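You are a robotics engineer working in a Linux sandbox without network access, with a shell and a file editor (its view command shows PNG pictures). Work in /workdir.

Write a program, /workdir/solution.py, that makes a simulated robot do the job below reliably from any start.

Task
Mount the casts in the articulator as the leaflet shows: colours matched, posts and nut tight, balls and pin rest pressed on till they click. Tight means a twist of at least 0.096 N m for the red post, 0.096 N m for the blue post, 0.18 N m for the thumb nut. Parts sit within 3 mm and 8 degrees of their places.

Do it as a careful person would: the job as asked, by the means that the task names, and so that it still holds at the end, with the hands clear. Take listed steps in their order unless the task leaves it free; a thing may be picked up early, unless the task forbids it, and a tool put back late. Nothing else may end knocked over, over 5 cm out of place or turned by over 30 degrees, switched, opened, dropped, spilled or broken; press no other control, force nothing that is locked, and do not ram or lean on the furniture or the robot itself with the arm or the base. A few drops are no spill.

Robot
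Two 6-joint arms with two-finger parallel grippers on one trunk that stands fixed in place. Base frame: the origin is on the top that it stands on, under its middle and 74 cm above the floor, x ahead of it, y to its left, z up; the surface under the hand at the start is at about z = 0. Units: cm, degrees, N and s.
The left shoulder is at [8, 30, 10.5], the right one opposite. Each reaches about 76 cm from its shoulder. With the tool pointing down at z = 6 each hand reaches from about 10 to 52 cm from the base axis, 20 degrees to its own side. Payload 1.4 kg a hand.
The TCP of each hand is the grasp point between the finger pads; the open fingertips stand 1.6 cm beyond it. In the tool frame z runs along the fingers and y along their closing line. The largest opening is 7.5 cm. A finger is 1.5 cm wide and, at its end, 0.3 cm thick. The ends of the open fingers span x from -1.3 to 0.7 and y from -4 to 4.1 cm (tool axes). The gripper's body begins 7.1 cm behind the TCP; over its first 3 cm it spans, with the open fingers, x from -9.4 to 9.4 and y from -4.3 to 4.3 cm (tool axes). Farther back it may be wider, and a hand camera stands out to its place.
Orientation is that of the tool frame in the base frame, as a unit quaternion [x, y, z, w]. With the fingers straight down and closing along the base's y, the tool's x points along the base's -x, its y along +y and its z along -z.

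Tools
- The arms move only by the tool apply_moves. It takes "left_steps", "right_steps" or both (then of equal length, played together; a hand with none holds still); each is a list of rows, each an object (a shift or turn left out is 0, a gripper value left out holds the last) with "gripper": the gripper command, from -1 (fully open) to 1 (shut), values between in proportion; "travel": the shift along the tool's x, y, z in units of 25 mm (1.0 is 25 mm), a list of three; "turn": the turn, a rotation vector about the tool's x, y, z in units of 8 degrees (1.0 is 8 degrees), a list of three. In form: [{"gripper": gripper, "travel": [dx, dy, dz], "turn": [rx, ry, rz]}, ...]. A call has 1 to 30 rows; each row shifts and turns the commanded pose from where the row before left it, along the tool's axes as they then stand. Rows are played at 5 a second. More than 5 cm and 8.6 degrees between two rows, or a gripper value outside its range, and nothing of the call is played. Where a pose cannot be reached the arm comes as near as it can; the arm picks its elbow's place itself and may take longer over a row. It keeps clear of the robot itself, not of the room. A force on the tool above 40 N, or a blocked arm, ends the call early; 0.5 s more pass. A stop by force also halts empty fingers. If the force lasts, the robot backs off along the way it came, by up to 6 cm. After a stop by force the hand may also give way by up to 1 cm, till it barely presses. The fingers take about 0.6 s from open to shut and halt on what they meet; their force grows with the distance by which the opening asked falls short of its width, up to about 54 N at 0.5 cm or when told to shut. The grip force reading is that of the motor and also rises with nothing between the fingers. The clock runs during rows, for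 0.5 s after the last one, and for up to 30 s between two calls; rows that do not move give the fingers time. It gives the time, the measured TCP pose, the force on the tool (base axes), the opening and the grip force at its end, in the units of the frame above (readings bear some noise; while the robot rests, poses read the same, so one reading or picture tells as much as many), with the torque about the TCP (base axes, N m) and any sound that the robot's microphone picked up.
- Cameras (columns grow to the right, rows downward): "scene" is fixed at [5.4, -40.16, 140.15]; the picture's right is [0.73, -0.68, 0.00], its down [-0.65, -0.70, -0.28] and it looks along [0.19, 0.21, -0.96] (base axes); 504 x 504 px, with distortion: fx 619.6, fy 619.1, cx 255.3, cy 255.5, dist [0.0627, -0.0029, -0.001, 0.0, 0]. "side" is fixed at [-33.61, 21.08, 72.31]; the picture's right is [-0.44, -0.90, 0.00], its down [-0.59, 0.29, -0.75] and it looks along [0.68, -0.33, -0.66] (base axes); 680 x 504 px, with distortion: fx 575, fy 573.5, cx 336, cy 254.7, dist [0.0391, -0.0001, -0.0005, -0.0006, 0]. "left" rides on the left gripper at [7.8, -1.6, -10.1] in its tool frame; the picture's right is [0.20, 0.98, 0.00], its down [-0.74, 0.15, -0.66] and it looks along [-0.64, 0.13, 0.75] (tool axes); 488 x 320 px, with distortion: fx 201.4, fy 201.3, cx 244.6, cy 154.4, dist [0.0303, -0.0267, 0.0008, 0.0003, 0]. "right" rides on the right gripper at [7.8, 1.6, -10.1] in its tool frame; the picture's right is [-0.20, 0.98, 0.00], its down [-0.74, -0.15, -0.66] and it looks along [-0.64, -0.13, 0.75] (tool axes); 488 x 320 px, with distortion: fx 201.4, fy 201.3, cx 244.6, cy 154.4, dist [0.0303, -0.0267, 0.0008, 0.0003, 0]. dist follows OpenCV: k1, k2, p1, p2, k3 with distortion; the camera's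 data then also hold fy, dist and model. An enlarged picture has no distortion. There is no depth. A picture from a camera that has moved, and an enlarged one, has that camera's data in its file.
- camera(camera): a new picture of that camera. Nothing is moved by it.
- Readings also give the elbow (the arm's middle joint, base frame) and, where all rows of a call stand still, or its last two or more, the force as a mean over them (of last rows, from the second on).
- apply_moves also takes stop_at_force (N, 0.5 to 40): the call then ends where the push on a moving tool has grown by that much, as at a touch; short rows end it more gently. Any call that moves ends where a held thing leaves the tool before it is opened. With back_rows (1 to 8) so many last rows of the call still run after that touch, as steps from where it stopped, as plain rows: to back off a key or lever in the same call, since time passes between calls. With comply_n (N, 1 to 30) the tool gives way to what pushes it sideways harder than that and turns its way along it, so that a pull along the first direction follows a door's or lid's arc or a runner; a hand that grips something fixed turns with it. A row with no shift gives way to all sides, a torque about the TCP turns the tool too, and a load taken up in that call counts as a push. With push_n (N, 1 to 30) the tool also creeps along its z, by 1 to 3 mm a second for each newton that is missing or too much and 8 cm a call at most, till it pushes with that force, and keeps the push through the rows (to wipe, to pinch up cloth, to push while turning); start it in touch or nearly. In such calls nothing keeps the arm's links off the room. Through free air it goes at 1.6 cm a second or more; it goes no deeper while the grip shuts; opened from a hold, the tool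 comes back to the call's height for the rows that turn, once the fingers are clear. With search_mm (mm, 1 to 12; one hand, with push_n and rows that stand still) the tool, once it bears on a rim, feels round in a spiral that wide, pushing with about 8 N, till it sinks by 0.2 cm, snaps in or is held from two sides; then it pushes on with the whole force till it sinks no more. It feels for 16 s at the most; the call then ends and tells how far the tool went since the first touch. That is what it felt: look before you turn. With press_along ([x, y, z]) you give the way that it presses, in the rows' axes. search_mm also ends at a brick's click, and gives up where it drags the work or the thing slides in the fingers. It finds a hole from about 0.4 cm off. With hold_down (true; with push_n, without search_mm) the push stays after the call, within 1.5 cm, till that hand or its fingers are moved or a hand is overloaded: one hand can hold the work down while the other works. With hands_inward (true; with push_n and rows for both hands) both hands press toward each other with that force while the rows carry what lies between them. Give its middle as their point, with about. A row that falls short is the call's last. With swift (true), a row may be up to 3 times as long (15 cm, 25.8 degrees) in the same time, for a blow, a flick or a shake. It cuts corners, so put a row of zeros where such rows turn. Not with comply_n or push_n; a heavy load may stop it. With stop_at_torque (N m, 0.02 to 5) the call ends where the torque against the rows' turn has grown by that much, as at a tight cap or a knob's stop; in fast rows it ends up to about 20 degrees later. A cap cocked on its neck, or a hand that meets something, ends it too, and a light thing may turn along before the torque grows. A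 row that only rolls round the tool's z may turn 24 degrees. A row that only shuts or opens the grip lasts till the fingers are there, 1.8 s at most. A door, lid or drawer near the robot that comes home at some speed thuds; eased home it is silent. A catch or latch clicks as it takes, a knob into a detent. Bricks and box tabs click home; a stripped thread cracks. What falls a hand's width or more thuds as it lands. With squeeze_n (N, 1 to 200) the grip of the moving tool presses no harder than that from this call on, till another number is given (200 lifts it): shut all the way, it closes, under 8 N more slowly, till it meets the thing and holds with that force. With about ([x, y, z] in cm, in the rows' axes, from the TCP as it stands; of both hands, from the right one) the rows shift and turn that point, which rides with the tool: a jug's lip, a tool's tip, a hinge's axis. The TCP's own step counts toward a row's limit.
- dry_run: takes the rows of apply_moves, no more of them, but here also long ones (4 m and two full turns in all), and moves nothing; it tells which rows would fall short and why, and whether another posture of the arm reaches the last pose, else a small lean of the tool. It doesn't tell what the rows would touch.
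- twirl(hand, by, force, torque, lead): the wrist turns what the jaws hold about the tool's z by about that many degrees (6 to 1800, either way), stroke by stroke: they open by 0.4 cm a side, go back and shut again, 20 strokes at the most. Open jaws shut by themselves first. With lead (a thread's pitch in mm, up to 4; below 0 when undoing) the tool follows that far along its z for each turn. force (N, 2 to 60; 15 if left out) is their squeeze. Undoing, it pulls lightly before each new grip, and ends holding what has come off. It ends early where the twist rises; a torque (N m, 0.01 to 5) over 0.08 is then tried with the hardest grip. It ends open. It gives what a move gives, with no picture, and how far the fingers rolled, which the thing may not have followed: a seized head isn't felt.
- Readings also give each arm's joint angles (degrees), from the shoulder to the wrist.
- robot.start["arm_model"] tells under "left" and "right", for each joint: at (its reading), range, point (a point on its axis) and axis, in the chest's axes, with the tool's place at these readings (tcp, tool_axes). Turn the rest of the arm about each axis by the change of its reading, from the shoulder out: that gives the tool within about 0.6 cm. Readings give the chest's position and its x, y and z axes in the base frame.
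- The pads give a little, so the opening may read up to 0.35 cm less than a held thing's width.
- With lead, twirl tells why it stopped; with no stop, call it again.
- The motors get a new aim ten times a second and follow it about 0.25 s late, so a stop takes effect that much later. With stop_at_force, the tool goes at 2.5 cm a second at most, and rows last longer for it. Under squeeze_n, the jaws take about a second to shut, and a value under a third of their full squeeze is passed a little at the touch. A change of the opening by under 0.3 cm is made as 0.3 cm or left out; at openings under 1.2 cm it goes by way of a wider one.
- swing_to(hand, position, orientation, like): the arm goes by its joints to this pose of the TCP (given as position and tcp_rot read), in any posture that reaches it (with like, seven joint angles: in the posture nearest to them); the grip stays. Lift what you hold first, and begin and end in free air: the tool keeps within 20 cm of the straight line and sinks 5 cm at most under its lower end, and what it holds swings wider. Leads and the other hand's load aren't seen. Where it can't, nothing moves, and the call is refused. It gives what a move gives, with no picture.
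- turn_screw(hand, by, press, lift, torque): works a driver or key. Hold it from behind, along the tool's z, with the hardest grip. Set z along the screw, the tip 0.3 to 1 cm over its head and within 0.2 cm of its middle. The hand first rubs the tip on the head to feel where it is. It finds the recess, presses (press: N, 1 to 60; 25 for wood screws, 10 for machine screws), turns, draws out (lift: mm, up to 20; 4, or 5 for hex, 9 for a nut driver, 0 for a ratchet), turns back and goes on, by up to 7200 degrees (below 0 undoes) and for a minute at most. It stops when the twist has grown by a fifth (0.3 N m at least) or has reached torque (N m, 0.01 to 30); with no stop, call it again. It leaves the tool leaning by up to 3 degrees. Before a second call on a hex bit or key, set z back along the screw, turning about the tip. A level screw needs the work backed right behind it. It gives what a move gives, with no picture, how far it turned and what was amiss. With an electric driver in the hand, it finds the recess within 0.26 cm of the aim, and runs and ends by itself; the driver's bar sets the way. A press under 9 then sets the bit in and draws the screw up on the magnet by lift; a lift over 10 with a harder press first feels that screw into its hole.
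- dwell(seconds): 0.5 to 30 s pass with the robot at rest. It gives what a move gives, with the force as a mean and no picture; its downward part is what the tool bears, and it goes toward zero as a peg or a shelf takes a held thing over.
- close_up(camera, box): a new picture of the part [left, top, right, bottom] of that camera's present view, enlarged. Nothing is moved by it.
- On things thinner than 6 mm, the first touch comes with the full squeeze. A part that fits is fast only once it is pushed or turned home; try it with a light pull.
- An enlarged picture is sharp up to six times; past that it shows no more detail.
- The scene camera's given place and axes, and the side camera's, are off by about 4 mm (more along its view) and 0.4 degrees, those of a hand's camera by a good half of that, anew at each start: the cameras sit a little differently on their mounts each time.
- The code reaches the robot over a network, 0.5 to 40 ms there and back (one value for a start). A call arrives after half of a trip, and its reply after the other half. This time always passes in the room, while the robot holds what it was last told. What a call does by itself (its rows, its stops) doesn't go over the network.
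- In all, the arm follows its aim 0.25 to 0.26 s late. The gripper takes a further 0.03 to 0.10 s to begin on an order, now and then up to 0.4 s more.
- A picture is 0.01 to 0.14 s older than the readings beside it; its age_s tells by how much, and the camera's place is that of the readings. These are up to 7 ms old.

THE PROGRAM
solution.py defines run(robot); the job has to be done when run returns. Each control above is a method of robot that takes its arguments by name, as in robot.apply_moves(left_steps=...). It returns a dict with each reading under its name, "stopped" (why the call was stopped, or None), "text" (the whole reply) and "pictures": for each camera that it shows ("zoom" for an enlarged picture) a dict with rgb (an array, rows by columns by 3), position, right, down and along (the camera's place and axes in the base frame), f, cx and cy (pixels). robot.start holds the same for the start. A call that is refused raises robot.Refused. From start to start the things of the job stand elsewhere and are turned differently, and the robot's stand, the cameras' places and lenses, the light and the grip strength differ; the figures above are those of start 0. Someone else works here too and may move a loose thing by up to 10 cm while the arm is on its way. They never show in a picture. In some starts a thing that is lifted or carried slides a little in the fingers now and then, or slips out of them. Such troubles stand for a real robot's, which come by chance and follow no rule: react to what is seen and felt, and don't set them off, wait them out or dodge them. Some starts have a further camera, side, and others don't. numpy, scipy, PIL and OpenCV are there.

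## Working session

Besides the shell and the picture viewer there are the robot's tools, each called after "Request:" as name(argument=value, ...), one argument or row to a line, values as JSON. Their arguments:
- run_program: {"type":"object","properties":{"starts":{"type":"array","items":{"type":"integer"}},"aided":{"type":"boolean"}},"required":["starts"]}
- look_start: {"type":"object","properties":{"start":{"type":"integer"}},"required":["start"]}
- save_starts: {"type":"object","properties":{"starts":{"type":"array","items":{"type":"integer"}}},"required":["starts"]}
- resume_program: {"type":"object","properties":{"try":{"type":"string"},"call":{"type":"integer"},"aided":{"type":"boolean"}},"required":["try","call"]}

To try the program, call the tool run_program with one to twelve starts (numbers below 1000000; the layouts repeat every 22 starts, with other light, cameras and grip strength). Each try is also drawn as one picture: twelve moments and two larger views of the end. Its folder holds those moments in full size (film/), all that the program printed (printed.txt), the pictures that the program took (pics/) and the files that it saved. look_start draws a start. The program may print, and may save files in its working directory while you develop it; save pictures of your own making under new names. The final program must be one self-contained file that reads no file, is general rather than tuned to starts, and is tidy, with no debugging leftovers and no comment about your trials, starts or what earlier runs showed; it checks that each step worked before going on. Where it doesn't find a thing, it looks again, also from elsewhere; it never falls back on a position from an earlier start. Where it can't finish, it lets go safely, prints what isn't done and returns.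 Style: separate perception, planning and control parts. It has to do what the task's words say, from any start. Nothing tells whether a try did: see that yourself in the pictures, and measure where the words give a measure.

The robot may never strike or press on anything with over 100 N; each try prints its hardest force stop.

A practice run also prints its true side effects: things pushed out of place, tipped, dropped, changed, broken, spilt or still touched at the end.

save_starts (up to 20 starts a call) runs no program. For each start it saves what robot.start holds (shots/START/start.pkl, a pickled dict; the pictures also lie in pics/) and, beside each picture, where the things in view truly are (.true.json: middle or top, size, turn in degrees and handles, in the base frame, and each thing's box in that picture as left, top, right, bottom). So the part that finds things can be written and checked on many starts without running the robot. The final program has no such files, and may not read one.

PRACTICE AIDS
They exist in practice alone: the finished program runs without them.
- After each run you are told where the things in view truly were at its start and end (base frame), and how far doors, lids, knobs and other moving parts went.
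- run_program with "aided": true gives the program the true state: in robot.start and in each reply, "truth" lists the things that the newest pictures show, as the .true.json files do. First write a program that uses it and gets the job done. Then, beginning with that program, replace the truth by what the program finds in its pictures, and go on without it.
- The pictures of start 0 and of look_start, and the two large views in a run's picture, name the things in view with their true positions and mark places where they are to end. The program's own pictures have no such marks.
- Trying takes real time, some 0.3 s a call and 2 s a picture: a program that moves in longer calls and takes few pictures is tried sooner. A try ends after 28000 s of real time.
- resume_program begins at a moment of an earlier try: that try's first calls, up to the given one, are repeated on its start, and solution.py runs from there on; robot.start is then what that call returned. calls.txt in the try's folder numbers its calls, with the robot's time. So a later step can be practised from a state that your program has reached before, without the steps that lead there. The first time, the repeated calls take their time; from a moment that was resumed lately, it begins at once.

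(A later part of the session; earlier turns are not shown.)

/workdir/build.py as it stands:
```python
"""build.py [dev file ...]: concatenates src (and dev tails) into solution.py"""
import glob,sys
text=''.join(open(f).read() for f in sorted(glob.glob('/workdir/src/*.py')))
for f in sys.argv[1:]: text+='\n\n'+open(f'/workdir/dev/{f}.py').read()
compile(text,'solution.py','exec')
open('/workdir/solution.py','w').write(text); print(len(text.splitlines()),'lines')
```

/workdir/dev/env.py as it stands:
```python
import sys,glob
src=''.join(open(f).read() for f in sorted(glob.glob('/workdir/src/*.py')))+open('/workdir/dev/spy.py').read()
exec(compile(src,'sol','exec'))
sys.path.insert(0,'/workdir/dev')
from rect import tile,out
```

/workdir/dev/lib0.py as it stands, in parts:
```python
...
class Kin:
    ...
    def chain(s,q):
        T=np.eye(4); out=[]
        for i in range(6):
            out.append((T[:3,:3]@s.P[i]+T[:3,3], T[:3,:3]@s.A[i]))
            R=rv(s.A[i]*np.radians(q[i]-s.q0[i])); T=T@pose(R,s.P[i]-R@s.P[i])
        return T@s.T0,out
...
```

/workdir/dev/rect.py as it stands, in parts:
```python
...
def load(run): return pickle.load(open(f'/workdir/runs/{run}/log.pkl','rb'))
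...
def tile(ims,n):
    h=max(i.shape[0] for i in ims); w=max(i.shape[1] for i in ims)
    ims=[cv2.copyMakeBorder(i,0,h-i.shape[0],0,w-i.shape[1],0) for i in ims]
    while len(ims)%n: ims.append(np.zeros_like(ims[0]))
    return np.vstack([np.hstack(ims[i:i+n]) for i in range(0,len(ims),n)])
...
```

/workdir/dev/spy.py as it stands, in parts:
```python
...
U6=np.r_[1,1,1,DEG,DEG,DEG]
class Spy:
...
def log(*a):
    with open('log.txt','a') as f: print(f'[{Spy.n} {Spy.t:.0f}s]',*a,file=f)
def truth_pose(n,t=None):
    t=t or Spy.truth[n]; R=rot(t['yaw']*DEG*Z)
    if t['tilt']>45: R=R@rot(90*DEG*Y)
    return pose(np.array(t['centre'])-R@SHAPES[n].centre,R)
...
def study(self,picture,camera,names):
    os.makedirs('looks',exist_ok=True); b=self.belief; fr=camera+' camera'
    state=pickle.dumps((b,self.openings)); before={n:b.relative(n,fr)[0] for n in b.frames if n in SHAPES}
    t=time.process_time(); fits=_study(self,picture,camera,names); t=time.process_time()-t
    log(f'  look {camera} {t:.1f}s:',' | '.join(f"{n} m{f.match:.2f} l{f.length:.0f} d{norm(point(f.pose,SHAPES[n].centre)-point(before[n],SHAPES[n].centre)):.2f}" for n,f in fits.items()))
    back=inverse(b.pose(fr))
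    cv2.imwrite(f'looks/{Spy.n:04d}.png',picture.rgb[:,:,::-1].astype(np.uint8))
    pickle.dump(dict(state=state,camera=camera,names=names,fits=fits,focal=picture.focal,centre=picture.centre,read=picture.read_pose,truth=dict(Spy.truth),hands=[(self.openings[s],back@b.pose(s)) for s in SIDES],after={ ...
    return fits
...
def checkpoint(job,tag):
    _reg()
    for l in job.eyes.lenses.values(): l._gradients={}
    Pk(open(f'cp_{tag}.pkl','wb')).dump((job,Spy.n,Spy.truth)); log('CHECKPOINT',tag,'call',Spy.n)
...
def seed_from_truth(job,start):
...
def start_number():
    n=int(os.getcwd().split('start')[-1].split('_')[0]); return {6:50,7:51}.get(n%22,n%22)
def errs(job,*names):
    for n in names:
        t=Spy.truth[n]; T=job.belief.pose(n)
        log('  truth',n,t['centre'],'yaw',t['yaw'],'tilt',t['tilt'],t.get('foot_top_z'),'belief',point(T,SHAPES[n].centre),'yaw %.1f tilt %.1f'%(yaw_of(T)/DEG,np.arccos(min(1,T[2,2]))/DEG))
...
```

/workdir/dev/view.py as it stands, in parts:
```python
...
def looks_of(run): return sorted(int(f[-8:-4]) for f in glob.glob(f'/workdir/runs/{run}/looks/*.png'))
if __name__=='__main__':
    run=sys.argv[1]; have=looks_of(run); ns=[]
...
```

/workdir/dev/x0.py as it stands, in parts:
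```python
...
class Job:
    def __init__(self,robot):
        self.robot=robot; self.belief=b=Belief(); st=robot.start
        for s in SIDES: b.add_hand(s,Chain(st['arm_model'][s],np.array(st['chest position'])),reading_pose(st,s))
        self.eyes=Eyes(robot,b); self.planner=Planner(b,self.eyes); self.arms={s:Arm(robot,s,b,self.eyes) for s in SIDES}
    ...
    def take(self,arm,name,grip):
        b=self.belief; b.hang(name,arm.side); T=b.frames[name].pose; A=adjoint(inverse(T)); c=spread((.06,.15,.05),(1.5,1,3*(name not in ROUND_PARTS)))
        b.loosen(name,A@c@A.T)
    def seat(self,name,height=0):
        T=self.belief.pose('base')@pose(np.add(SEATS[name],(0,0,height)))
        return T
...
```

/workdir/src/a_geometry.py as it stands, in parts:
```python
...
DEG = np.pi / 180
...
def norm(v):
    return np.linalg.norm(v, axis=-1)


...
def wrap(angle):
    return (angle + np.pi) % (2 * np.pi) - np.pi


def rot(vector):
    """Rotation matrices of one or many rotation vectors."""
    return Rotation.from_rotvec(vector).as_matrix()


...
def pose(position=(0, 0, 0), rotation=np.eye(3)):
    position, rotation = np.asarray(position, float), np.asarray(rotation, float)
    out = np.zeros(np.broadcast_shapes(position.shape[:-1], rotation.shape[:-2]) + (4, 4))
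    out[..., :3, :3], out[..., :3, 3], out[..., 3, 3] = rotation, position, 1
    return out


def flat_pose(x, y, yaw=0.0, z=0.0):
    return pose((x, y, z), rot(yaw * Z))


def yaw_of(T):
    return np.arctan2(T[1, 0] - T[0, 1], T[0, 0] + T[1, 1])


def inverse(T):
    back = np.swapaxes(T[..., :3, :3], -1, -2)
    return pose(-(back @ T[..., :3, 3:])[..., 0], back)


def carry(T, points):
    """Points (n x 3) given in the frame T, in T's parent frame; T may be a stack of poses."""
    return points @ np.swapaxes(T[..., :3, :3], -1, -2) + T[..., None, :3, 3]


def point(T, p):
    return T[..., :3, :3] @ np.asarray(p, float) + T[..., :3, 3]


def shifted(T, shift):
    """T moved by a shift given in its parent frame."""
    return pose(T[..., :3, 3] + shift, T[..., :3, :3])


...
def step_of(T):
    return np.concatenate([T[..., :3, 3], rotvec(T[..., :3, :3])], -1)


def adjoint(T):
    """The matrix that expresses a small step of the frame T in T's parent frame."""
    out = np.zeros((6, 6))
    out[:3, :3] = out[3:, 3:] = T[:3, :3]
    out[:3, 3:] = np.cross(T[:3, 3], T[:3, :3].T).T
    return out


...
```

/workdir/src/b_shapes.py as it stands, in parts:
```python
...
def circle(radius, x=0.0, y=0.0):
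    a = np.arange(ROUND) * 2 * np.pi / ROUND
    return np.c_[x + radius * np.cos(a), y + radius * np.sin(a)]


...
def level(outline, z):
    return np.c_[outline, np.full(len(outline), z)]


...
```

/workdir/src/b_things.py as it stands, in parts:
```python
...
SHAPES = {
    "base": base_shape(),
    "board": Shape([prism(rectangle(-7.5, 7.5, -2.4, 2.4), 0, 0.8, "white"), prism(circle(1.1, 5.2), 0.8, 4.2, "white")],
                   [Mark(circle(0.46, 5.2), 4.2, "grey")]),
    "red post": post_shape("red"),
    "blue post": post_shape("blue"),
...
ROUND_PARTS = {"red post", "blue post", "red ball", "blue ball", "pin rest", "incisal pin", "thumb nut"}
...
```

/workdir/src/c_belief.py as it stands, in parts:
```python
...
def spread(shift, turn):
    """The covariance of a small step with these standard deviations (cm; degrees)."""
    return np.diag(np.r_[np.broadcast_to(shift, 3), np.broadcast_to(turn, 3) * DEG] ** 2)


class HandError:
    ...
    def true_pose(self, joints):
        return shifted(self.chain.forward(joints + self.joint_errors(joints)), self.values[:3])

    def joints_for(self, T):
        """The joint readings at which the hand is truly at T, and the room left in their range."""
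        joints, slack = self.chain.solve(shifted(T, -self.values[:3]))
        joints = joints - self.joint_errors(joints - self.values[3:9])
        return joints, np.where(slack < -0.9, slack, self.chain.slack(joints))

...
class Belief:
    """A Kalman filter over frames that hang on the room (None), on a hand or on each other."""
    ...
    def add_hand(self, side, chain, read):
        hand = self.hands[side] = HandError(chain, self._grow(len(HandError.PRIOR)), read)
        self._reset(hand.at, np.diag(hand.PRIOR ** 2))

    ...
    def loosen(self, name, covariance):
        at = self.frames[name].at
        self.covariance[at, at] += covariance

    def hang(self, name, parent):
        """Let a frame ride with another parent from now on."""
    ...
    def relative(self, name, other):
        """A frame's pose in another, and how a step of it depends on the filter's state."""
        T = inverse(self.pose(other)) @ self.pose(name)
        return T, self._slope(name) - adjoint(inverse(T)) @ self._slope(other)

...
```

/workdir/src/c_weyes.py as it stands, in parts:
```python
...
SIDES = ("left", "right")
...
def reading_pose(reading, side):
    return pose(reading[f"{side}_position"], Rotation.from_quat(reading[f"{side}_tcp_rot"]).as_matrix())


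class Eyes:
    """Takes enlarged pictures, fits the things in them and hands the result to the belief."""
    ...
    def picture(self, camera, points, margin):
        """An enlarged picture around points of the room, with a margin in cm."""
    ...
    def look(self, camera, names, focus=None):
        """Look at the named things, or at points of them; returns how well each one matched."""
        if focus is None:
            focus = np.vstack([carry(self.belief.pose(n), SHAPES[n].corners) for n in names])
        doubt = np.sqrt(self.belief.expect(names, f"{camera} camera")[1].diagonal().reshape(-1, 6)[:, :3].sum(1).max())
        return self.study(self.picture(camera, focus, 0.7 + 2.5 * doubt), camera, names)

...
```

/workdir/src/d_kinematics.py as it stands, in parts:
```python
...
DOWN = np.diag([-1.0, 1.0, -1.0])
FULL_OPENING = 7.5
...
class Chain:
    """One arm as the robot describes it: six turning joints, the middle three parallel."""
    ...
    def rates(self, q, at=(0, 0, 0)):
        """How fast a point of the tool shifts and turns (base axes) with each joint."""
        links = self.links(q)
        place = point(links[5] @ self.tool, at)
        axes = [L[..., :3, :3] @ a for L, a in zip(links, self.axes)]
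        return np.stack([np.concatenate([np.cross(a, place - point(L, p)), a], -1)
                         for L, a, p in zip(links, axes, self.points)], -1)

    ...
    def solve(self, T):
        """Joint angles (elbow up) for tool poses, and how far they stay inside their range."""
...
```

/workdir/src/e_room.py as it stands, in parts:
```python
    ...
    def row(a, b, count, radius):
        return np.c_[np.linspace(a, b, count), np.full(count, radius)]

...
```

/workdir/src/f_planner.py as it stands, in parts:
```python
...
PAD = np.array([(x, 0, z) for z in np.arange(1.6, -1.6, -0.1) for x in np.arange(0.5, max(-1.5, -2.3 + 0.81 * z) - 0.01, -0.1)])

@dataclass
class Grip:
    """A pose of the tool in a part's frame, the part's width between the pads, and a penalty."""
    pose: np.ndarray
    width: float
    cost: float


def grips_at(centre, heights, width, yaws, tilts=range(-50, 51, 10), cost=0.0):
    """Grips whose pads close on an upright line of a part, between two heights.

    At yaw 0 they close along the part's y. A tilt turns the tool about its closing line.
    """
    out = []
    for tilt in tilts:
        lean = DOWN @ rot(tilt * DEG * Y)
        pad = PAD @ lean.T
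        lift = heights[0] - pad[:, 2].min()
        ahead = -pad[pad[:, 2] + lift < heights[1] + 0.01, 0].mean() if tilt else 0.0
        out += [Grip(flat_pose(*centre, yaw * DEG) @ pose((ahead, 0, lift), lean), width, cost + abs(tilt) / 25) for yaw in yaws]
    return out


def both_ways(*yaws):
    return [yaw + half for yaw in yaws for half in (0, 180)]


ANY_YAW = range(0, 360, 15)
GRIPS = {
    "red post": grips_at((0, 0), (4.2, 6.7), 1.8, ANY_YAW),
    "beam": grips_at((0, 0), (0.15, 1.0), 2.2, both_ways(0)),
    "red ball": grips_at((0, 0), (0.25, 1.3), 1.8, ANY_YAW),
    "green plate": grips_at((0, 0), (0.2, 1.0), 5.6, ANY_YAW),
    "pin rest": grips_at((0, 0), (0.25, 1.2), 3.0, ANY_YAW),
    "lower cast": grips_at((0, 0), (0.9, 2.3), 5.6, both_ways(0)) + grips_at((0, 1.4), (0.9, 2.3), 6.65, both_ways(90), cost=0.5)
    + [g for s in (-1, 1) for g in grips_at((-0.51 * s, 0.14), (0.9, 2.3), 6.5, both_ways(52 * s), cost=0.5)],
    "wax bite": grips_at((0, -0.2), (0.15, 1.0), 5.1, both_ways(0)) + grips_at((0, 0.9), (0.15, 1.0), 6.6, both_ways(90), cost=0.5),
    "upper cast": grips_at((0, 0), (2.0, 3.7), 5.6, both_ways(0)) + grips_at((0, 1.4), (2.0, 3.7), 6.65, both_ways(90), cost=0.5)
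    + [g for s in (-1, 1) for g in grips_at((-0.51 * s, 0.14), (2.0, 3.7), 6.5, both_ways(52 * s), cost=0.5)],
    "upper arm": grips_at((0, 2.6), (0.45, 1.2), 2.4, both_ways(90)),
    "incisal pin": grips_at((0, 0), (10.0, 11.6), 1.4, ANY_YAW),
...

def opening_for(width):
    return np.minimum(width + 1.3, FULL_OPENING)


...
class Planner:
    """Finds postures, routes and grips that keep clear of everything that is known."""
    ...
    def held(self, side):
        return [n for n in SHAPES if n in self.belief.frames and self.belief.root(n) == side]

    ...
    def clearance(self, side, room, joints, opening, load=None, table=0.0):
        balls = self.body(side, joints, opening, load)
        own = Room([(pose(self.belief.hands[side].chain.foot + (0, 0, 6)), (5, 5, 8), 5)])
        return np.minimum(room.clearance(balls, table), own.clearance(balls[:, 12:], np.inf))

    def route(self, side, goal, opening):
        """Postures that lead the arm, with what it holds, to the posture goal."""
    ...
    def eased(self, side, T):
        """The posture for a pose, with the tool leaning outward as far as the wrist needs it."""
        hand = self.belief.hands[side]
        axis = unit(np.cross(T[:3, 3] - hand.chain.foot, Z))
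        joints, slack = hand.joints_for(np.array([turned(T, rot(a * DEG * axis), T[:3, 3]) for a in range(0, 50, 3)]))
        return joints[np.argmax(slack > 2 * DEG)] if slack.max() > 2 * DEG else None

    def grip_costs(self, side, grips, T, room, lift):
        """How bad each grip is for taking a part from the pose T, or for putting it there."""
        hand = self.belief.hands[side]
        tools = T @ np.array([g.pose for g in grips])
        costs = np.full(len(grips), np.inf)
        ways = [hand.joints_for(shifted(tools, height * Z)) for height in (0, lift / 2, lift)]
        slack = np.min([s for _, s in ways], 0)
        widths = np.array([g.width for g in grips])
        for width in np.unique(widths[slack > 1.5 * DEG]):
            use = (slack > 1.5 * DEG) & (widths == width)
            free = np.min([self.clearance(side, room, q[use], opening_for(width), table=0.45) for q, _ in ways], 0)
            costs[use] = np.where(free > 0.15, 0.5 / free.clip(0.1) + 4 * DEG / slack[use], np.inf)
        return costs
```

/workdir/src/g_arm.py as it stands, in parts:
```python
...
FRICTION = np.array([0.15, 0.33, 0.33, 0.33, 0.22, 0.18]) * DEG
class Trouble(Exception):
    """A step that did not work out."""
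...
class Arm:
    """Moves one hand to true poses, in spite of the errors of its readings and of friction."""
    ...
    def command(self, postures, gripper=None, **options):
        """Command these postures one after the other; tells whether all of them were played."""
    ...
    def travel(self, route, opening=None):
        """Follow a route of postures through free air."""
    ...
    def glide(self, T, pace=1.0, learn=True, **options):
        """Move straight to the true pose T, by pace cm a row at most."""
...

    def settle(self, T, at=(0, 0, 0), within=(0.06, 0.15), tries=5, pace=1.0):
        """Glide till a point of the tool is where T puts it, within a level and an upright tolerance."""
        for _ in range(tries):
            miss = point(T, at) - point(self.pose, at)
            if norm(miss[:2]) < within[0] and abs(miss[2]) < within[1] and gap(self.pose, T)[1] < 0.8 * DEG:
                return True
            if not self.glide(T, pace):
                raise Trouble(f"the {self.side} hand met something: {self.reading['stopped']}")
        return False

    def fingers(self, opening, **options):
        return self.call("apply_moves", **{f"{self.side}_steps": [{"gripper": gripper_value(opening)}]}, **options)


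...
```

```bash
cd /workdir && python3 - <<'E'
s=open('src/f_planner.py').read()
a=s.index('@dataclass\nclass Grip'); b=s.index('def opening_for')
s=s[:a]+'''@dataclass
class Grip:
    """A pose of the tool in a part's frame, the part's width between the pads, and a penalty."""
    pose: np.ndarray
    width: float
    cost: float = 0.0


def grips_at(centre, heights, width, yaws=(0,), tilts=range(-50, 51, 10), cost=0.0):
    """Grips whose pads close on an upright line of a part, between two heights.

    At yaw 0 they close along the part's y. A tilt turns the tool about its closing line.
    """
    out = []
    for tilt in tilts:
        lean = DOWN @ rot(tilt * DEG * Y)
        pad = PAD @ lean.T
        lift = heights[0] - pad[:, 2].min()
        ahead = -pad[pad[:, 2] + lift < heights[1] + 0.01, 0].mean() if tilt else 0.0
        out += [Grip(flat_pose(*centre, yaw * DEG) @ pose((ahead, 0, lift), lean), width, cost) for yaw in yaws]
    return out


def side_grips(heights, width):
    """Grips on a round part that lies on its side, with the fingertips just clear of the table."""
    out = []
    for tilt in (45, 50, 55, 60, 70, 80, 90, 100, 110, 120, 130, 135):
        for side in (1, -1):
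            lean = DOWN @ rot(side * tilt * DEG * Y)
            pad = PAD @ lean.T
            ahead = -side * (width / 2 - 0.2 - (-side * pad[:, 0]).max())
            touching = pad[np.abs(pad[:, 0] + ahead) < 0.1, 2]
            lift = max(np.mean(heights) - touching.mean(), (heights[0] - pad[:, 2].min()) if tilt < 90 else -np.inf)
            out.append(Grip(pose((ahead, 0, lift), lean), width, 0.3))
    return out


def both_ways(*yaws):
    return [yaw + half for yaw in yaws for half in (0, 180)]


def cast_grips(heights):
    slanted = [g for s in (-1, 1) for g in grips_at((-0.51 * s, 0.14), heights, 6.5, both_ways(52 * s), cost=0.5)]
    return grips_at((0, 0), heights, 5.6, both_ways(0)) + grips_at((0, 1.4), heights, 6.65, both_ways(90), cost=0.5) + slanted


ANY_YAW = range(0, 360, 15)
GRIPS = {
    "red post": grips_at((0, 0), (4.2, 6.7), 1.8, tilts=range(-70, 71, 10)) + side_grips((4.2, 6.7), 1.8),
    "beam": grips_at((0, 0), (0.15, 1.0), 2.2),
    "red ball": grips_at((0, 0), (0.25, 1.3), 1.8) + side_grips((0.15, 1.3), 1.8),
    "green plate": grips_at((0, 0), (0.2, 1.0), 5.6, ANY_YAW),
    "pin rest": grips_at((0, 0), (0.25, 1.2), 3.0),
    "lower cast": cast_grips((0.9, 2.3)),
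    "wax bite": grips_at((0, -0.2), (0.15, 1.0), 5.1, both_ways(0)) + grips_at((0, 0.9), (0.15, 1.0), 6.6, both_ways(90), cost=0.5),
    "upper cast": cast_grips((2.0, 3.7)),
    "upper arm": grips_at((0, 2.6), (0.45, 1.2), 2.4, both_ways(90)),
    "incisal pin": grips_at((0, 0), (10.0, 11.6), 1.4, tilts=range(-70, 71, 10)) + side_grips((10.0, 11.6), 1.4),
    "thumb nut": grips_at((0, 0), (0.3, 1.6), 2.8),
}
GRIPS.update({"blue post": GRIPS["red post"], "blue ball": GRIPS["red ball"], "orange plate": GRIPS["green plate"]})


def lies(T):
    return abs(T[2, 2]) < 0.5


def alike(name, T):
    """The turns about its own z that leave a part at the pose T as it is; on its side, y ends level."""
    if name not in ROUND_PARTS:
        yaws = np.array([0, np.pi][:1 + (name == "beam")])
    elif lies(T):
        yaws = np.arctan2(T[2, 1], T[2, 0]) + np.array([0, np.pi])
    else:
        yaws = np.array(ANY_YAW) * DEG - yaw_of(T)
    return pose(rotation=rot(yaws[:, None] * Z))


'''+s[b:]
a=s.index('    def grip_costs')
s=s[:a]+'''    def tool_costs(self, side, tools, openings, room, lift):
        """How bad each pose of the tool is for a hand that comes to it from above; inf where it won't do."""
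        hand = self.belief.hands[side]
        costs = np.full(len(tools), np.inf)
        use = np.flatnonzero(tools[:, 2, 2] < -0.2)
        ways = [hand.joints_for(shifted(tools[use], height * Z)) for height in (0, lift)]
        slack = np.min([s for _, s in ways], 0)
        for opening in np.unique(openings[use][slack > 1.5 * DEG]):
            pick = np.flatnonzero((slack > 1.5 * DEG) & (openings[use] == opening))
            low, high = (q[pick] for q, _ in ways)
            free = self.clearance(side, room, low, opening, table=0.45)
            for share in (0.5, 1):
                still = free > 0.15
                if still.any():
                    free[still] = np.minimum(free[still], self.clearance(side, room, (low + share * (high - low))[still], opening))
            costs[use[pick]] = np.where(free > 0.15, 0.5 / free.clip(0.1) + 6 * DEG / slack[pick], np.inf)
        return costs + np.arccos(-tools[:, 2, 2].clip(-1, 1)) / (40 * DEG)

    def grip_costs(self, side, name, T, lift, among=None):
        """For each grip on a part at the pose T: how bad it is, and the best turn of it about the part."""
        grips, turns = GRIPS[name], alike(name, T)
        among = np.arange(len(grips)) if among is None else np.flatnonzero(among)
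        tools = T @ turns @ np.array([grips[k].pose for k in among])[:, None]
        openings = np.repeat([opening_for(grips[k].width) for k in among], len(turns))
        costs = np.full((len(grips), len(turns)), np.inf)
        room = self.room(side, {name: T}, with_other_arm=False)
        costs[among] = self.tool_costs(side, tools.reshape(-1, 4, 4), openings, room, lift).reshape(len(among), -1)
        return costs.min(1) + [g.cost / 2 for g in grips], turns[costs.argmin(1)]

    def free_spots(self, name):
        """Places on the table (x, y) with room for a part and the hand."""
        spots = np.array([(x, y) for x in range(14, 52, 3) for y in range(-45, 46, 3)], float)
        size = SHAPES[name].radius
        balls = np.c_[spots, np.full(len(spots), 1.0), np.full(len(spots), size)][:, None]
        free = np.minimum(*(self.room(side, {name: None}, False).clearance(balls, np.inf) for side in SIDES))
        return spots[free > 2.5], free[free > 2.5]

    def transfer(self, name, goal, lift, drop):
        """The legs that take a part to its goal: one, or two with a rest on the table between them."""
        T, grips = self.belief.pose(name), GRIPS[name]
        takes = {side: self.grip_costs(side, name, T, lift) for side in SIDES}
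        gives = {side: self.grip_costs(side, name, goal, drop) for side in SIDES}

        def leg(side, take, give, to):
            costs = take[0] + give[0]
            k = costs.argmin()
            return Leg(side, replace(grips[k], pose=take[1][k] @ grips[k].pose), to @ give[1][k] @ inverse(take[1][k]), costs[k])

        plans = [[leg(side, takes[side], gives[side], goal)] for side in SIDES]

        def cost(plan):
            return sum(one.cost for one in plan) + RELAY_COST * (len(plan) - 1)

        spots, free = self.free_spots(name)
        for first, second in sorted(itertools.product(SIDES, SIDES), key=lambda p: takes[p[0]][0].min() + gives[p[1]][0].min()):
            floor = takes[first][0].min() + gives[second][0].min() + RELAY_COST + 2
            awkward = sum(np.abs(norm(spots - self.belief.hands[side].chain.foot[:2]) - 34) for side in (first, second))
            order = np.argsort(awkward - 4 * free + 0.1 * norm(spots - goal[:2, 3]))
            for spot in spread_out(spots[order], 7, 5):
                if min(map(cost, plans)) < floor + 1:
                    break
                for rest in resting_poses(name, T, spot):
                    put = self.grip_costs(first, name, rest, 1.5, np.isfinite(takes[first][0]))
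                    if np.isfinite(put[0].min()):
                        again = self.grip_costs(second, name, rest, 1.5, np.isfinite(gives[second][0]))
                        plans.append([leg(first, takes[first], put, rest), leg(second, again, gives[second], goal)])
        best = min(plans, key=cost)
        return best if np.isfinite(cost(best)) else None


RELAY_COST = 3.0


@dataclass
class Leg:
    """One carry: the hand, its grip, the pose to put the part in, and how awkward all that is."""
    side: str
    grip: Grip
    goal: np.ndarray
    cost: float


def spread_out(spots, apart, count):
    """The first few of the spots that lie this far apart."""
    out = []
    for spot in spots:
        if len(out) < count and all(norm(spot - other) >= apart for other in out):
            out.append(spot)
    return out


def lying_pose(name, x, y, yaw):
    """A round part on its side, with its middle over (x, y) and its top towards yaw."""
    shape = SHAPES[name]
    T = pose((x, y, 0), rot(yaw * Z) @ rot((87.6 if name == "incisal pin" else 90) * DEG * Y)) @ pose(-shape.centre)
    return shifted(T, -carry(T, shape.corners)[:, 2].min() * Z)


def resting_poses(name, T, spot):
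    """The poses in which a part that is now at T may be left at a spot on the table."""
    yaws = np.arange(0, 360, 45) * DEG
    standing = [flat_pose(*spot, yaw) for yaw in yaws[:1 if name in ROUND_PARTS else 4 if name == "beam" else 8]]
    lying = [lying_pose(name, *spot, yaw) for yaw in yaws]
    return lying if name == "incisal pin" else standing + lying * bool(lies(T) and name in ROUND_PARTS)


'''
open('src/f_planner.py','w').write(s)
E
cat > src/f_steps.py <<'E'
# ======================================================================================
# Planning: the leaflet's steps
# ======================================================================================


@dataclass
class Step:
    """How one part goes on. Heights are measured from its seat, which is given in the base's frame."""
    name: str
    seat: tuple
    onto: tuple
    entry: float
    rest: float = 0.0
    lift: float = 1.5
    squeeze: float = 20.0
    finish: str = ""


STEPS = [
    Step("red post", (-5.5, 5.8, 1.5), ("base",), 1.2, 0.42, lift=2.0, squeeze=25, finish="screw"),
    Step("blue post", (5.5, 5.8, 1.5), ("base",), 1.2, 0.42, lift=2.0, squeeze=25, finish="screw"),
    Step("beam", (0, 5.8, 8.3), ("red post", "blue post"), 2.0, squeeze=30),
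    Step("red ball", (-5.5, 5.8, 9.3), ("red post", "beam"), 1.0, 0.3, finish="press"),
    Step("blue ball", (5.5, 5.8, 9.3), ("blue post", "beam"), 1.0, 0.3, finish="press"),
    Step("green plate", (0, 0, 1.5), ("base",), 0.6),
    Step("pin rest", (0, -6.8, 1.5), ("base",), 0.7, 0.3, finish="press"),
    Step("lower cast", (0, 0, 2.5), ("green plate",), 0.6),
    Step("wax bite", (0, 0.55, 6.0), ("lower cast",), 0.4, squeeze=4),
    Step("upper cast", (0, 0, 6.4), ("wax bite", "lower cast"), 0.7),
    Step("orange plate", (0, 0, 10.1), ("upper cast",), 0.6),
    Step("upper arm", (0, 0, 10.7), ("orange plate", "red ball", "blue ball"), 2.1, squeeze=40),
    Step("incisal pin", (0, -6.8, 2.7), ("upper arm",), 9.6, lift=3.5, squeeze=30),
    Step("thumb nut", (0, 0, 11.9), ("orange plate", "upper arm"), 1.2, 0.42, finish="screw"),
]


E
cat > dev/feas.py <<'E'
from env import *
class R0:
    def __init__(s,n): s.start=pickle.load(open(f'/workdir/shots/{n}/start.pkl','rb'))
class J0:
    def __init__(s,n):
        Spy.truth={}; r=R0(n); s.belief=b=Belief(); st=r.start
        for k in SIDES: b.add_hand(k,Chain(st['arm_model'][k],np.array(st['chest position'])),reading_pose(st,k))
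        s.eyes=Eyes(r,b); s.planner=Planner(b,s.eyes); seed_from_truth(s,n)
LAY=[0,1,2,3,4,5,50,51]+list(range(8,22))
if __name__=='__main__':
  for n in ([int(a) for a in sys.argv[1:]] or LAY):
    J=J0(n); b=J.belief; B=b.pose('base'); row=[]; t=time.time()
    for s in STEPS:
        G=B@pose(s.seat)
        if s.name not in b.frames: row.append(s.name+' ??')
        else:
            p=J.planner.transfer(s.name,G,s.lift,s.entry+.6)
            row.append(''.join(w[0] for w in s.name.split())+':'+('---- '+str(b.pose(s.name)[:2,3].round()) if p is None else '+'.join(f'{l.side[0]}{l.cost:.0f}' for l in p)))
        b.put(s.name,'base',pose(s.seat),spread(.1,1))
    print(n,B[:2,3].round(),round(yaw_of(B)/DEG),' '.join(row),'%.0fs'%(time.time()-t),flush=True)
E
cd dev && python3 feas.py
```

```text
Traceback (most recent call last):
  File "/workdir/dev/feas.py", line 17, in <module>
    p=J.planner.transfer(s.name,G,s.lift,s.entry+.6)
  File "sol", line 1247, in transfer
  File "sol", line 1207, in grip_costs
ValueError: matmul: Input operand 1 has a mismatch in its core dimension 0, with gufunc signature (n?,k),(k,m?)->(n?,m?) (size 0 is different from 4)
```

```bash
cd /workdir && python3 - <<'E'
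s=open('src/f_planner.py').read()
s=s.replace("if min(map(cost, plans)) < floor + 1:","if min(map(cost, plans)) <= floor + 1:")
s=s.replace("""        ways = [hand.joints_for(shifted(tools[use], height * Z)) for height in (0, lift)]
""","""        if not len(use):
            return costs
        ways = [hand.joints_for(shifted(tools[use], height * Z)) for height in (0, lift)]
""")
open('src/f_planner.py','w').write(s)
E
cd dev && python3 feas.py
```

```text
0 [ 28. -14.] 133 rp:l4 bp:r2 b:r2 rb:r5 bb:---- [13. 22.] gp:r2 pr:r3 lc:r5 wb:r4 uc:r3 op:r3 ua:l2+r3 ip:r4 tn:r4 2s
1 [32. -1.] 96 rp:l2 bp:l2 b:l3 rb:r3+r5 bb:l5 gp:r3 pr:r8 lc:r3 wb:r4 uc:---- [ 44. -28.] op:r3 ua:l6 ip:r4 tn:r3 2s
2 [35.  8.] -137 rp:l3 bp:l2 b:l5 rb:l5 bb:l3+r5 gp:r6 pr:l4 lc:l5 wb:l5 uc:l3 op:l3 ua:l5 ip:l4 tn:l3 2s
3 [39. 12.] -14 rp:l3 bp:l3 b:l3 rb:l5 bb:l6 gp:l4 pr:l5 lc:l4 wb:r2+l3 uc:l4 op:l3 ua:l4+r5 ip:l4 tn:l3 2s
4 [27. 24.] 176 rp:l3 bp:l2 b:l3 rb:r6 bb:---- [66. 47.] gp:l4 pr:l3 lc:l7 wb:l4+l3 uc:l2 op:l2 ua:l3+r4 ip:l4 tn:l3 3s
5 [24. 12.] -169 rp:l2 bp:l2 b:l2 rb:r5 bb:l6 gp:r2+r3 pr:l3 lc:r4 wb:l6 uc:r3 op:l3 ua:---- [67. 22.] ip:l4 tn:l3 2s
50 [35. 21.] -139 rp:l2 bp:l2 b:l3 rb:l5 bb:l5 gp:l4 pr:l3 lc:l2+l5 wb:r2+l4 uc:l2 op:l2 ua:l5 ip:l4 tn:l3 4s
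51 [ 31. -10.] 39 rp:r3 bp:r2 b:r3 rb:r5 bb:r3+r5 gp:r2 pr:r4 lc:r6 wb:r5 uc:r4 op:r3 ua:l3 ip:r4 tn:r3 4s
8 [34.  8.] 111 rp:l2 bp:l2 b:l3 rb:r5 bb:l5 gp:l2 pr:l5 lc:l3 wb:l4 uc:l3 op:l3 ua:l3+r4 ip:l4 tn:r3 2s
9 [22. 26.] 140 rp:l2 bp:l2 b:l2 rb:r5 bb:l2+r5 gp:r2+l3 pr:l4 lc:l3 wb:l3+l3 uc:l3 op:l4 ua:l3+r4 ip:l4 tn:l3 3s
10 [36. 11.] 145 rp:l3 bp:l2 b:l3 rb:l3+l5 bb:l5 gp:l2 pr:l3 lc:r4 wb:r3+l3 uc:l3 op:l3 ua:l4+r4 ip:l4 tn:l3 4s
11 [35. 14.] 76 rp:l2 bp:l2 b:l2 rb:l5 bb:l5 gp:l4 pr:l3 lc:r2+l3 wb:l4 uc:r3 op:l2 ua:l3+l3 ip:l4 tn:r6 2s
12 [31.  8.] -96 rp:l2 bp:l2 b:l3 rb:l5 bb:l5 gp:l4 pr:l3 lc:r5 wb:r4 uc:r5 op:l3 ua:l5 ip:l4 tn:l3 2s
13 [39. 17.] -93 rp:l2 bp:l2 b:l3 rb:r2+r5 bb:l5 gp:l2+l4 pr:l3 lc:r3+l5 wb:l5 uc:l3 op:l3 ua:l5 ip:l4 tn:l3 4s
14 [30. 17.] -141 rp:l2 bp:l2 b:l3 rb:r5 bb:l7 gp:l4 pr:l4 lc:l5 wb:r2+l5 uc:l3 op:l2 ua:l5 ip:l4 tn:l3 2s
15 [36. 14.] 122 rp:l3 bp:l2 b:l3 rb:r5 bb:l4+r5 gp:l4 pr:l4 lc:l5 wb:l3 uc:l5 op:r3+l3 ua:---- [73. 35.] ip:l4 tn:l3 2s
16 [19. -3.] 102 rp:l2 bp:l2 b:l3 rb:r5 bb:l5 gp:r2 pr:l3 lc:r2+r3 wb:r3 uc:r3 op:r2 ua:l3+r4 ip:r4 tn:r3 2s
17 [33. 18.] -78 rp:l2 bp:l2 b:l3 rb:l5 bb:l5 gp:l4 pr:l3 lc:r4+l5 wb:l5 uc:r5 op:l3 ua:l5 ip:l4 tn:l3 3s
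18 [ 20. -23.] 142 rp:r2 bp:r2 b:r3 rb:r2+l5 bb:l2+l6 gp:r3 pr:l4 lc:r4+r3 wb:r3 uc:r5+r3 op:r3 ua:l2+r4 ip:r4 tn:r3 6s
19 [17.  7.] -73 rp:l2 bp:l2 b:l2 rb:r5 bb:l2+r5 gp:r4 pr:l3 lc:l2+l3 wb:r5 uc:r3 op:r3 ua:l5 ip:l4 tn:r3 3s
20 [34.  9.] -59 rp:l2 bp:l2 b:l3 rb:l6 bb:l3+l5 gp:l4 pr:l3 lc:r2+l4 wb:r4+l4 uc:l3 op:l5 ua:l5 ip:l4 tn:r3 4s
21 [37.  8.] 20 rp:l2 bp:l2 b:l3 rb:r5 bb:l5 gp:l4 pr:l5 lc:l3 wb:r3+l3 uc:l3 op:r3 ua:l4 ip:l4 tn:l3 2s
```

```bash
cd /workdir && python3 - <<'E'
s=open('src/f_planner.py').read()
s=s.replace('''    def free_spots(self, name):''','''    def viewpoint(self, side, target, roll, distance=10):
        """A free posture from which a hand's camera sees a point, with the tool rolled by that much."""
        hand, room = self.belief.hands[side], self.room(side, with_other_arm=False)
        outward = np.arctan2(*(target - hand.chain.foot)[1::-1])
        for farther, lean in itertools.product((0, 4, 8, 14, 20), (10, 20, 30, 0, 40, 50, -10)):
            R = rot(outward * Z) @ rot(-lean * DEG * Y) @ DOWN @ rot(roll * DEG * Z)
            joints, slack = hand.joints_for(pose(target - R @ (2, 0, distance + farther), R))
            if slack > 3 * DEG and self.clearance(side, room, joints[None], FULL_OPENING)[0] > 4:
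                return joints
        return None

    def sweep(self, name, T, grips):
        """The hand, the grip and the angle of the longest clockwise stroke that turns a part at T."""
        yaws = -np.arange(0, 720, 6) * DEG
        turns = pose(rotation=rot(yaws[:, None] * Z))
        strokes = []
        for side, grip in itertools.product(SIDES, grips):
            room = self.room(side, {name: T}, with_other_arm=False)
            costs = self.tool_costs(side, T @ turns[:60] @ grip.pose, np.full(60, opening_for(grip.width)), room, 0.6)
            fine = np.tile(costs < 4.5, 2)
            for first in np.flatnonzero(fine[:60] & ~np.roll(fine, 1)[:60]):
                count = np.argmin(fine[first:])
                worth = min(count, 34) * (1 - 0.12 * costs[(first + np.arange(count)) % 60].mean())
                first, count = first + max(count - 34, 0) // 2, min(count, 34)
                strokes.append((worth, side, replace(grip, pose=turns[first] @ grip.pose), (count - 1) * 6 * DEG))
        return max(strokes, key=lambda s: s[0])[1:] if strokes else None

    def free_spots(self, name):''')
open('src/f_planner.py','w').write(s)
E
cat > src/h_skills.py <<'E'
# ======================================================================================
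# Control: taking, placing, screwing and pressing
# ======================================================================================

PARKED = np.array([-50, -30, 110, 75, 90, 0]) * DEG
PITCH = 0.1
SCREW_GRIPS = {name: grips_at((0, 0), heights, width, tilts=range(-20, 21, 5)) for name, heights, width in (
    ("red post", (4.2, 6.7), 1.8), ("blue post", (4.2, 6.7), 1.8), ("thumb nut", (0.3, 1.6), 2.8))}


class Bench:
    """The robot at its table, with the skills that the job is made of."""

    def __init__(self, robot):
        self.belief = Belief()
        for side in SIDES:
            chain = Chain(robot.start["arm_model"][side], np.array(robot.start["chest position"]))
            self.belief.add_hand(side, chain, reading_pose(robot.start, side))
        self.eyes = Eyes(robot, self.belief)
        self.planner = Planner(self.belief, self.eyes)
        self.arms = {side: Arm(robot, side, self.belief, self.eyes) for side in SIDES}
        self.calibrated = set()

    def go(self, arm, joints, opening=None):
        if joints is None:
            raise Trouble(f"the {arm.side} arm does not reach there")
        arm.travel(self.planner.route(arm.side, joints, max(arm.opening, opening or 0)), opening)
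        for name in self.planner.held(arm.side):
            self.loosen_in_hand(name, (0.1, 0.01, 0.1), (0.3, 2.0, 0.3))

    def park(self, arm):
        if norm(arm.hand.joints - PARKED) > 5 * DEG:
            self.go(arm, PARKED)

    def use(self, side):
        """Get one arm ready for work: the other one out of its way, and its own errors measured."""
        arm = self.arms[side]
        self.park(self.arms[SIDES[side == "left"]])
        if side not in self.calibrated:
            self.calibrate(arm)
        return arm

    def calibrate(self, arm):
        for roll in (0, 60, -60):
            joints = self.planner.viewpoint(arm.side, point(self.belief.pose("base"), SHAPES["base"].centre), roll)
            if joints is not None:
                self.go(arm, joints, FULL_OPENING)
                self.eyes.look(arm.side, ["base"])
        self.calibrated.add(arm.side)

    def loosen_in_hand(self, name, shift, turn):
        """Allow for a slide of a held part, given along the tool's axes."""
        back = adjoint(inverse(self.belief.frames[name].pose))
        self.belief.loosen(name, back @ spread(shift, turn) @ back.T)

    def reach_for(self, arm, name, grip, lift):
        """Bring the open fingers around a part, looking at it on the way."""
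        def aim(height=0.0):
            return shifted(self.belief.pose(name) @ grip.pose, height * Z)

        over = carry(self.belief.pose(name), SHAPES[name].corners)[:, 2].max() - carry(aim(), PAD)[:, 2].min()
        self.go(arm, self.planner.eased(arm.side, aim(over + 2.5)), opening_for(grip.width))
        self.eyes.look(arm.side, [name])
        arm.glide(aim(max(min(lift, over + 0.4), 0.6)), 1.5)
        self.eyes.look(arm.side, [name])
        arm.settle(aim(), within=(0.12, 0.1))
        self.eyes.look(arm.side, [name])
        arm.settle(aim(), within=(0.15, 0.12))

    def take(self, arm, step, grip, lift):
        name = step.name
        self.reach_for(arm, name, grip, lift)
        arm.fingers(0, squeeze_n=step.squeeze)
        if abs(arm.opening - grip.width) > 0.6:
            raise Trouble(f"the fingers missed the {name}")
        self.belief.hang(name, arm.side)
        self.loosen_in_hand(name, (0.06, 0.15, 0.05), (1.5, 1.0, 3.0))
        arm.glide(shifted(arm.pose, lift * Z))
        self.eyes.look(arm.side, [name])

    def tool_for(self, name, T):
        """Where the hand has to be for the part that it holds to be at T."""
        return T @ inverse(self.belief.frames[name].pose)

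    def watch(self, arm, name, onto):
        """Look at a held part and at what it goes onto."""
        foot = self.belief.pose(name)[:3, 3]
        focus = np.vstack([carry(self.belief.pose(name), SHAPES[name].corners), foot + carry(pose((0, 0, -1.5)), level(circle(3.0), 0))])
        return self.eyes.look(arm.side, [name, *onto], focus)

    def line_up(self, arm, name, onto, goal, height):
        """Hold a part that high over its goal, till the camera agrees."""
        for _ in range(5):
            arm.settle(self.tool_for(name, shifted(goal(), height * Z)), self.belief.frames[name].pose[:3, 3], (0.07, 0.15), 3)
            self.watch(arm, name, onto)
            miss = step_of(inverse(goal()) @ self.belief.pose(name))
            if norm(miss[:2]) < 0.08 and norm(miss[3:]) < 1.2 * DEG:
                return

    def height(self, name, goal):
        return self.belief.pose(name)[2, 3] - goal()[2, 3]

    def lower(self, arm, step, goal):
        """Line a held part up over its goal, and lower it till it rests there."""
        name = step.name
        self.go(arm, self.planner.eased(arm.side, self.tool_for(name, shifted(goal(), (step.entry + 2.5) * Z))))
        self.watch(arm, name, step.onto)
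        arm.glide(self.tool_for(name, shifted(goal(), (step.entry + 0.6) * Z)))
        self.watch(arm, name, step.onto)
        for _ in range(3):
            self.line_up(arm, name, step.onto, goal, step.entry + 0.35)
            for height in np.r_[np.arange(step.entry - 0.4, step.rest + 0.2, -1.2), step.rest - 0.25]:
                arm.glide(self.tool_for(name, shifted(goal(), height * Z)), 0.3, learn=False)
                self.loosen_in_hand(name, 0.02, 0.5)
                self.watch(arm, name, step.onto)
                if self.height(name, goal) > max(height, step.rest) + 0.25:
                    break
            else:
                return
        raise Trouble(f"the {name} does not go on")

    def let_go(self, arm, name, grip, parent, onto=()):
        arm.fingers(opening_for(grip.width))
        self.belief.hang(name, parent)
        self.belief.loosen(name, spread(0.1, (1.5, 1.5, 2.0 * (name not in ROUND_PARTS))))
        over = carry(self.belief.pose(name), SHAPES[name].corners)[:, 2].max() - carry(arm.pose, PAD)[:, 2].min()
        self.rise(arm, over + 1.0)
        return self.eyes.look(arm.side, [name, *onto], carry(self.belief.pose(name), SHAPES[name].corners))

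    def rise(self, arm, height):
        joints = self.planner.eased(arm.side, shifted(arm.pose, height * Z))
        arm.glide(shifted(arm.pose, height * Z) if joints is None else arm.hand.true_pose(joints))

    def carry_leg(self, step, leg, first, last):
        arm = self.use(leg.side)
        self.take(arm, step, leg.grip, step.lift if first else 1.5)
        if last:
            seated = inverse(self.belief.pose("base")) @ leg.goal
            self.lower(arm, step, lambda: self.belief.pose("base") @ seated)
            self.let_go(arm, step.name, leg.grip, "base", step.onto)
        else:
            self.lower(arm, replace(step, onto=(), entry=0.1, rest=0.0), lambda: leg.goal)
            self.let_go(arm, step.name, leg.grip, None)

    def mount(self, step):
        legs = self.planner.transfer(step.name, self.belief.pose("base") @ pose(step.seat), step.lift, step.entry + 0.6)
        if legs is None:
            raise Trouble(f"no hand can bring the {step.name} to its place")
        for k, leg in enumerate(legs):
            self.carry_leg(step, leg, k == 0, k == len(legs) - 1)

    def screw(self, step):
        """Turn a part down its thread stroke by stroke, till the hardest grip slips on it."""
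        name = step.name

        def axis():
            return self.belief.pose("base") @ pose(np.add(step.seat, (0, 0, self.above_seat(step))))

        side, grip, angle = self.planner.sweep(name, axis(), SCREW_GRIPS[name])
        arm = self.use(side)
        self.reach_for(arm, name, replace(grip, pose=inverse(self.belief.pose(name)) @ axis() @ grip.pose), 0.6)
        turned_by = 0
        while turned_by < 4.3 * 2 * np.pi:
            arm.fingers(0, squeeze_n=200 if turned_by + angle > 3.8 * 2 * np.pi else 20)
            fractions = np.linspace(0, 1, int(angle / (8 * DEG)) + 2)
            way = axis() @ pose(np.outer(fractions * angle * PITCH / (2 * np.pi) + 0.08, -Z), rot(np.outer(fractions * angle, -Z))) @ grip.pose
            arm.trace(way)
            turned_by += angle
            arm.fingers(opening_for(grip.width))
            arm.trace(shifted(way[::-1], 0.1 * Z))
            self.belief.loosen(name, spread((0.01, 0.01, 0.08), (0.2, 0.2, 0)))
            self.belief.loosen("base", spread((0.05, 0.05, 0), (0, 0, 0.5)))
            self.watch(arm, name, step.onto)
            arm.settle(axis() @ grip.pose, within=(0.15, 0.15), tries=2)
        self.rise(arm, 4.5 if "post" in name else 2.5)

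    def above_seat(self, step):
        return self.belief.relative(step.name, "base")[0][2, 3] - step.seat[2]


E
python3 - <<'E'
s=open('/workdir/src/g_arm.py').read()
s=s.replace('''    def settle(self''','''    def trace(self, way, **options):
        """Follow true poses that lie a row apart."""
        postures = self.hand.joints_for(way)[0]
        return self.command(postures[1:] + self.droop + np.clip(2 * np.diff(postures, axis=0), -FRICTION, FRICTION), **options)

    def settle(self''')
open('/workdir/src/g_arm.py','w').write(s)
E
cat > dev/tr.py <<'E'
DEPTH=[0]
def brief(v):
    if isinstance(v,(Arm,)): return v.side
    if isinstance(v,Step): return v.name
    if isinstance(v,Grip): return 'grip(tilt %.0f)'%(np.arccos(-v.pose[2,2].clip(-1,1))/DEG*np.sign(v.pose[2,0]+1e-9))
    if isinstance(v,Leg): return f'leg({v.side} {brief(v.grip)} {v.goal[:3,3]} c{v.cost:.1f})'
    if isinstance(v,(float,np.floating)): return '%.2f'%v
    if isinstance(v,(list,tuple)): return '['+' '.join(map(brief,v))+']'
    if isinstance(v,(str,int,bool)) or v is None: return str(v)
    return '.'
def traced(cls,name,after=None,quiet=False):
    f=getattr(cls,name)
    def g(self,*a,**k):
        if not quiet: log('|'*DEPTH[0]+name,*map(brief,a))
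        DEPTH[0]+=1
        try: r=f(self,*a,**k)
        except Trouble as e: log('|'*DEPTH[0]+'TROUBLE in',name,e); raise
        finally: DEPTH[0]-=1
        if after: after(self,r,*a,**k)
        return r
    setattr(cls,name,g)
def seat_err(J,name):
    t=Spy.truth.get(name); B=truth_pose('base'); B[2,3]=0; s=[s for s in STEPS if s.name==name][0]
    c=point(inverse(B),t['centre']); T=J.belief.relative(name,'base')[0]
    log(f"   = {name}: true xy {c[:2]-s.seat[:2]-SHAPES[name].centre[:2]} z {t['foot_top_z']} yaw {wrap((t['yaw']-Spy.truth['base']['yaw'])*DEG)/DEG:.0f} tilt {t['tilt']} | belief {T[:3,3]-s.seat} yaw {yaw_of(T)/DEG:.1f} tilt {np.arccos(min(1,T[2,2]))/DEG:.1f}")
def _glide(arm,r,T,*a,**k):
    if k.get('learn')==False: log('   glide: miss',arm.pose[:3,3]-T[:3,3],'F',arm.force)
def _call(arm,r,control,*a,**k):
    if arm.aim_known and control=='apply_moves':
        W=np.r_[r[arm.side+'_contact_force'],np.array(r[arm.side+'_wrist_torque'])*100]
        with open('lag.txt','a') as f: print(*(arm.chain.solve(arm.aim)[0]-arm.hand.joints),*(arm.chain.rates(arm.hand.joints).T@W/100),*(arm.hand.joints),file=f)
traced(Arm,'call',_call,True); traced(Arm,'glide',_glide,True)
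traced(Arm,'fingers',lambda arm,r,*a,**k:log('   fingers',arm.opening,r[arm.side+'_gripper_force'],k),True)
traced(Arm,'trace',lambda arm,r,*a,**k:log('   trace Tz',arm.reading[arm.side+'_wrist_torque'][2],'w',arm.opening),True)
traced(Planner,'transfer',lambda s,r,*a:log('   plan',brief(r)),True); traced(Planner,'sweep',lambda s,r,*a:log('   sweep',brief(r)),True)
traced(Bench,'calibrate',lambda J,r,arm:log('   cal',arm.hand.values[:3],arm.hand.values[3:9]/DEG,'mount',J.belief.frames[arm.side+' camera'].pose[:3,3]))
traced(Bench,'reach_for',lambda J,r,arm,name,grip,lift:(log('   grip miss',step_of(inverse(J.belief.pose(name)@grip.pose)@arm.pose)/U6,'q',(arm.hand.joints/DEG).round()),errs(J,name)))
traced(Bench,'take',lambda J,r,arm,step,grip,lift:log('   in hand',step_of(J.belief.frames[step.name].pose@grip.pose)/U6))
traced(Bench,'line_up',lambda J,r,arm,name,onto,goal,h:(log('   lined',step_of(inverse(goal())@J.belief.pose(name))/U6,'q',(arm.hand.joints/DEG).round()),seat_err(J,name)))
traced(Bench,'lower',lambda J,r,arm,step,goal:seat_err(J,step.name))
traced(Bench,'let_go',lambda J,r,arm,name,*a:seat_err(J,name))
traced(Bench,'mount'); traced(Bench,'screw',lambda J,r,step:seat_err(J,step.name))
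def look_at(J,tag):
    p=J.eyes.picture('scene',carry(J.belief.pose('base'),np.array([[-8,-9,0],[8,9,14],[8,-9,0],[-8,9,14.]])),1); cv2.imwrite(f'scene_{tag}.png',p.rgb[:,:,::-1].astype(np.uint8))
E
cat > dev/x1.py <<'E'
def run(robot):
    robot=Spy(robot); J=Bench(robot); seed_from_truth(J,start_number())
    for k,s in enumerate(STEPS[:4]):
        J.mount(s); checkpoint(J,f'm{k}')
        if s.finish=='screw': J.screw(s); checkpoint(J,f'f{k}')
E
python3 - <<'E'
s=open('/workdir/dev/spy.py').read()
s=s.replace("""' | '.join(f"{n} m{f.match:.2f} l{f.length:.0f} d{norm(point(f.pose,SHAPES[n].centre)-point(before[n],SHAPES[n].centre)):.2f}" for n,f in fits.items()))""","""' | '.join(f"{n} m{f.match:.2f} l{f.length:.0f} d{norm(point(f.pose,SHAPES[n].centre)-point(before[n],SHAPES[n].centre)):.2f}" for n,f in fits.items() if n in names or n=='base'))""")
s=s.replace("log(f'  look {camera} {t:.1f}s:'","log(f'    look'")
open('/workdir/dev/spy.py','w').write(s)
E
python3 build.py spy tr x1
```

```text
1795 lines
```

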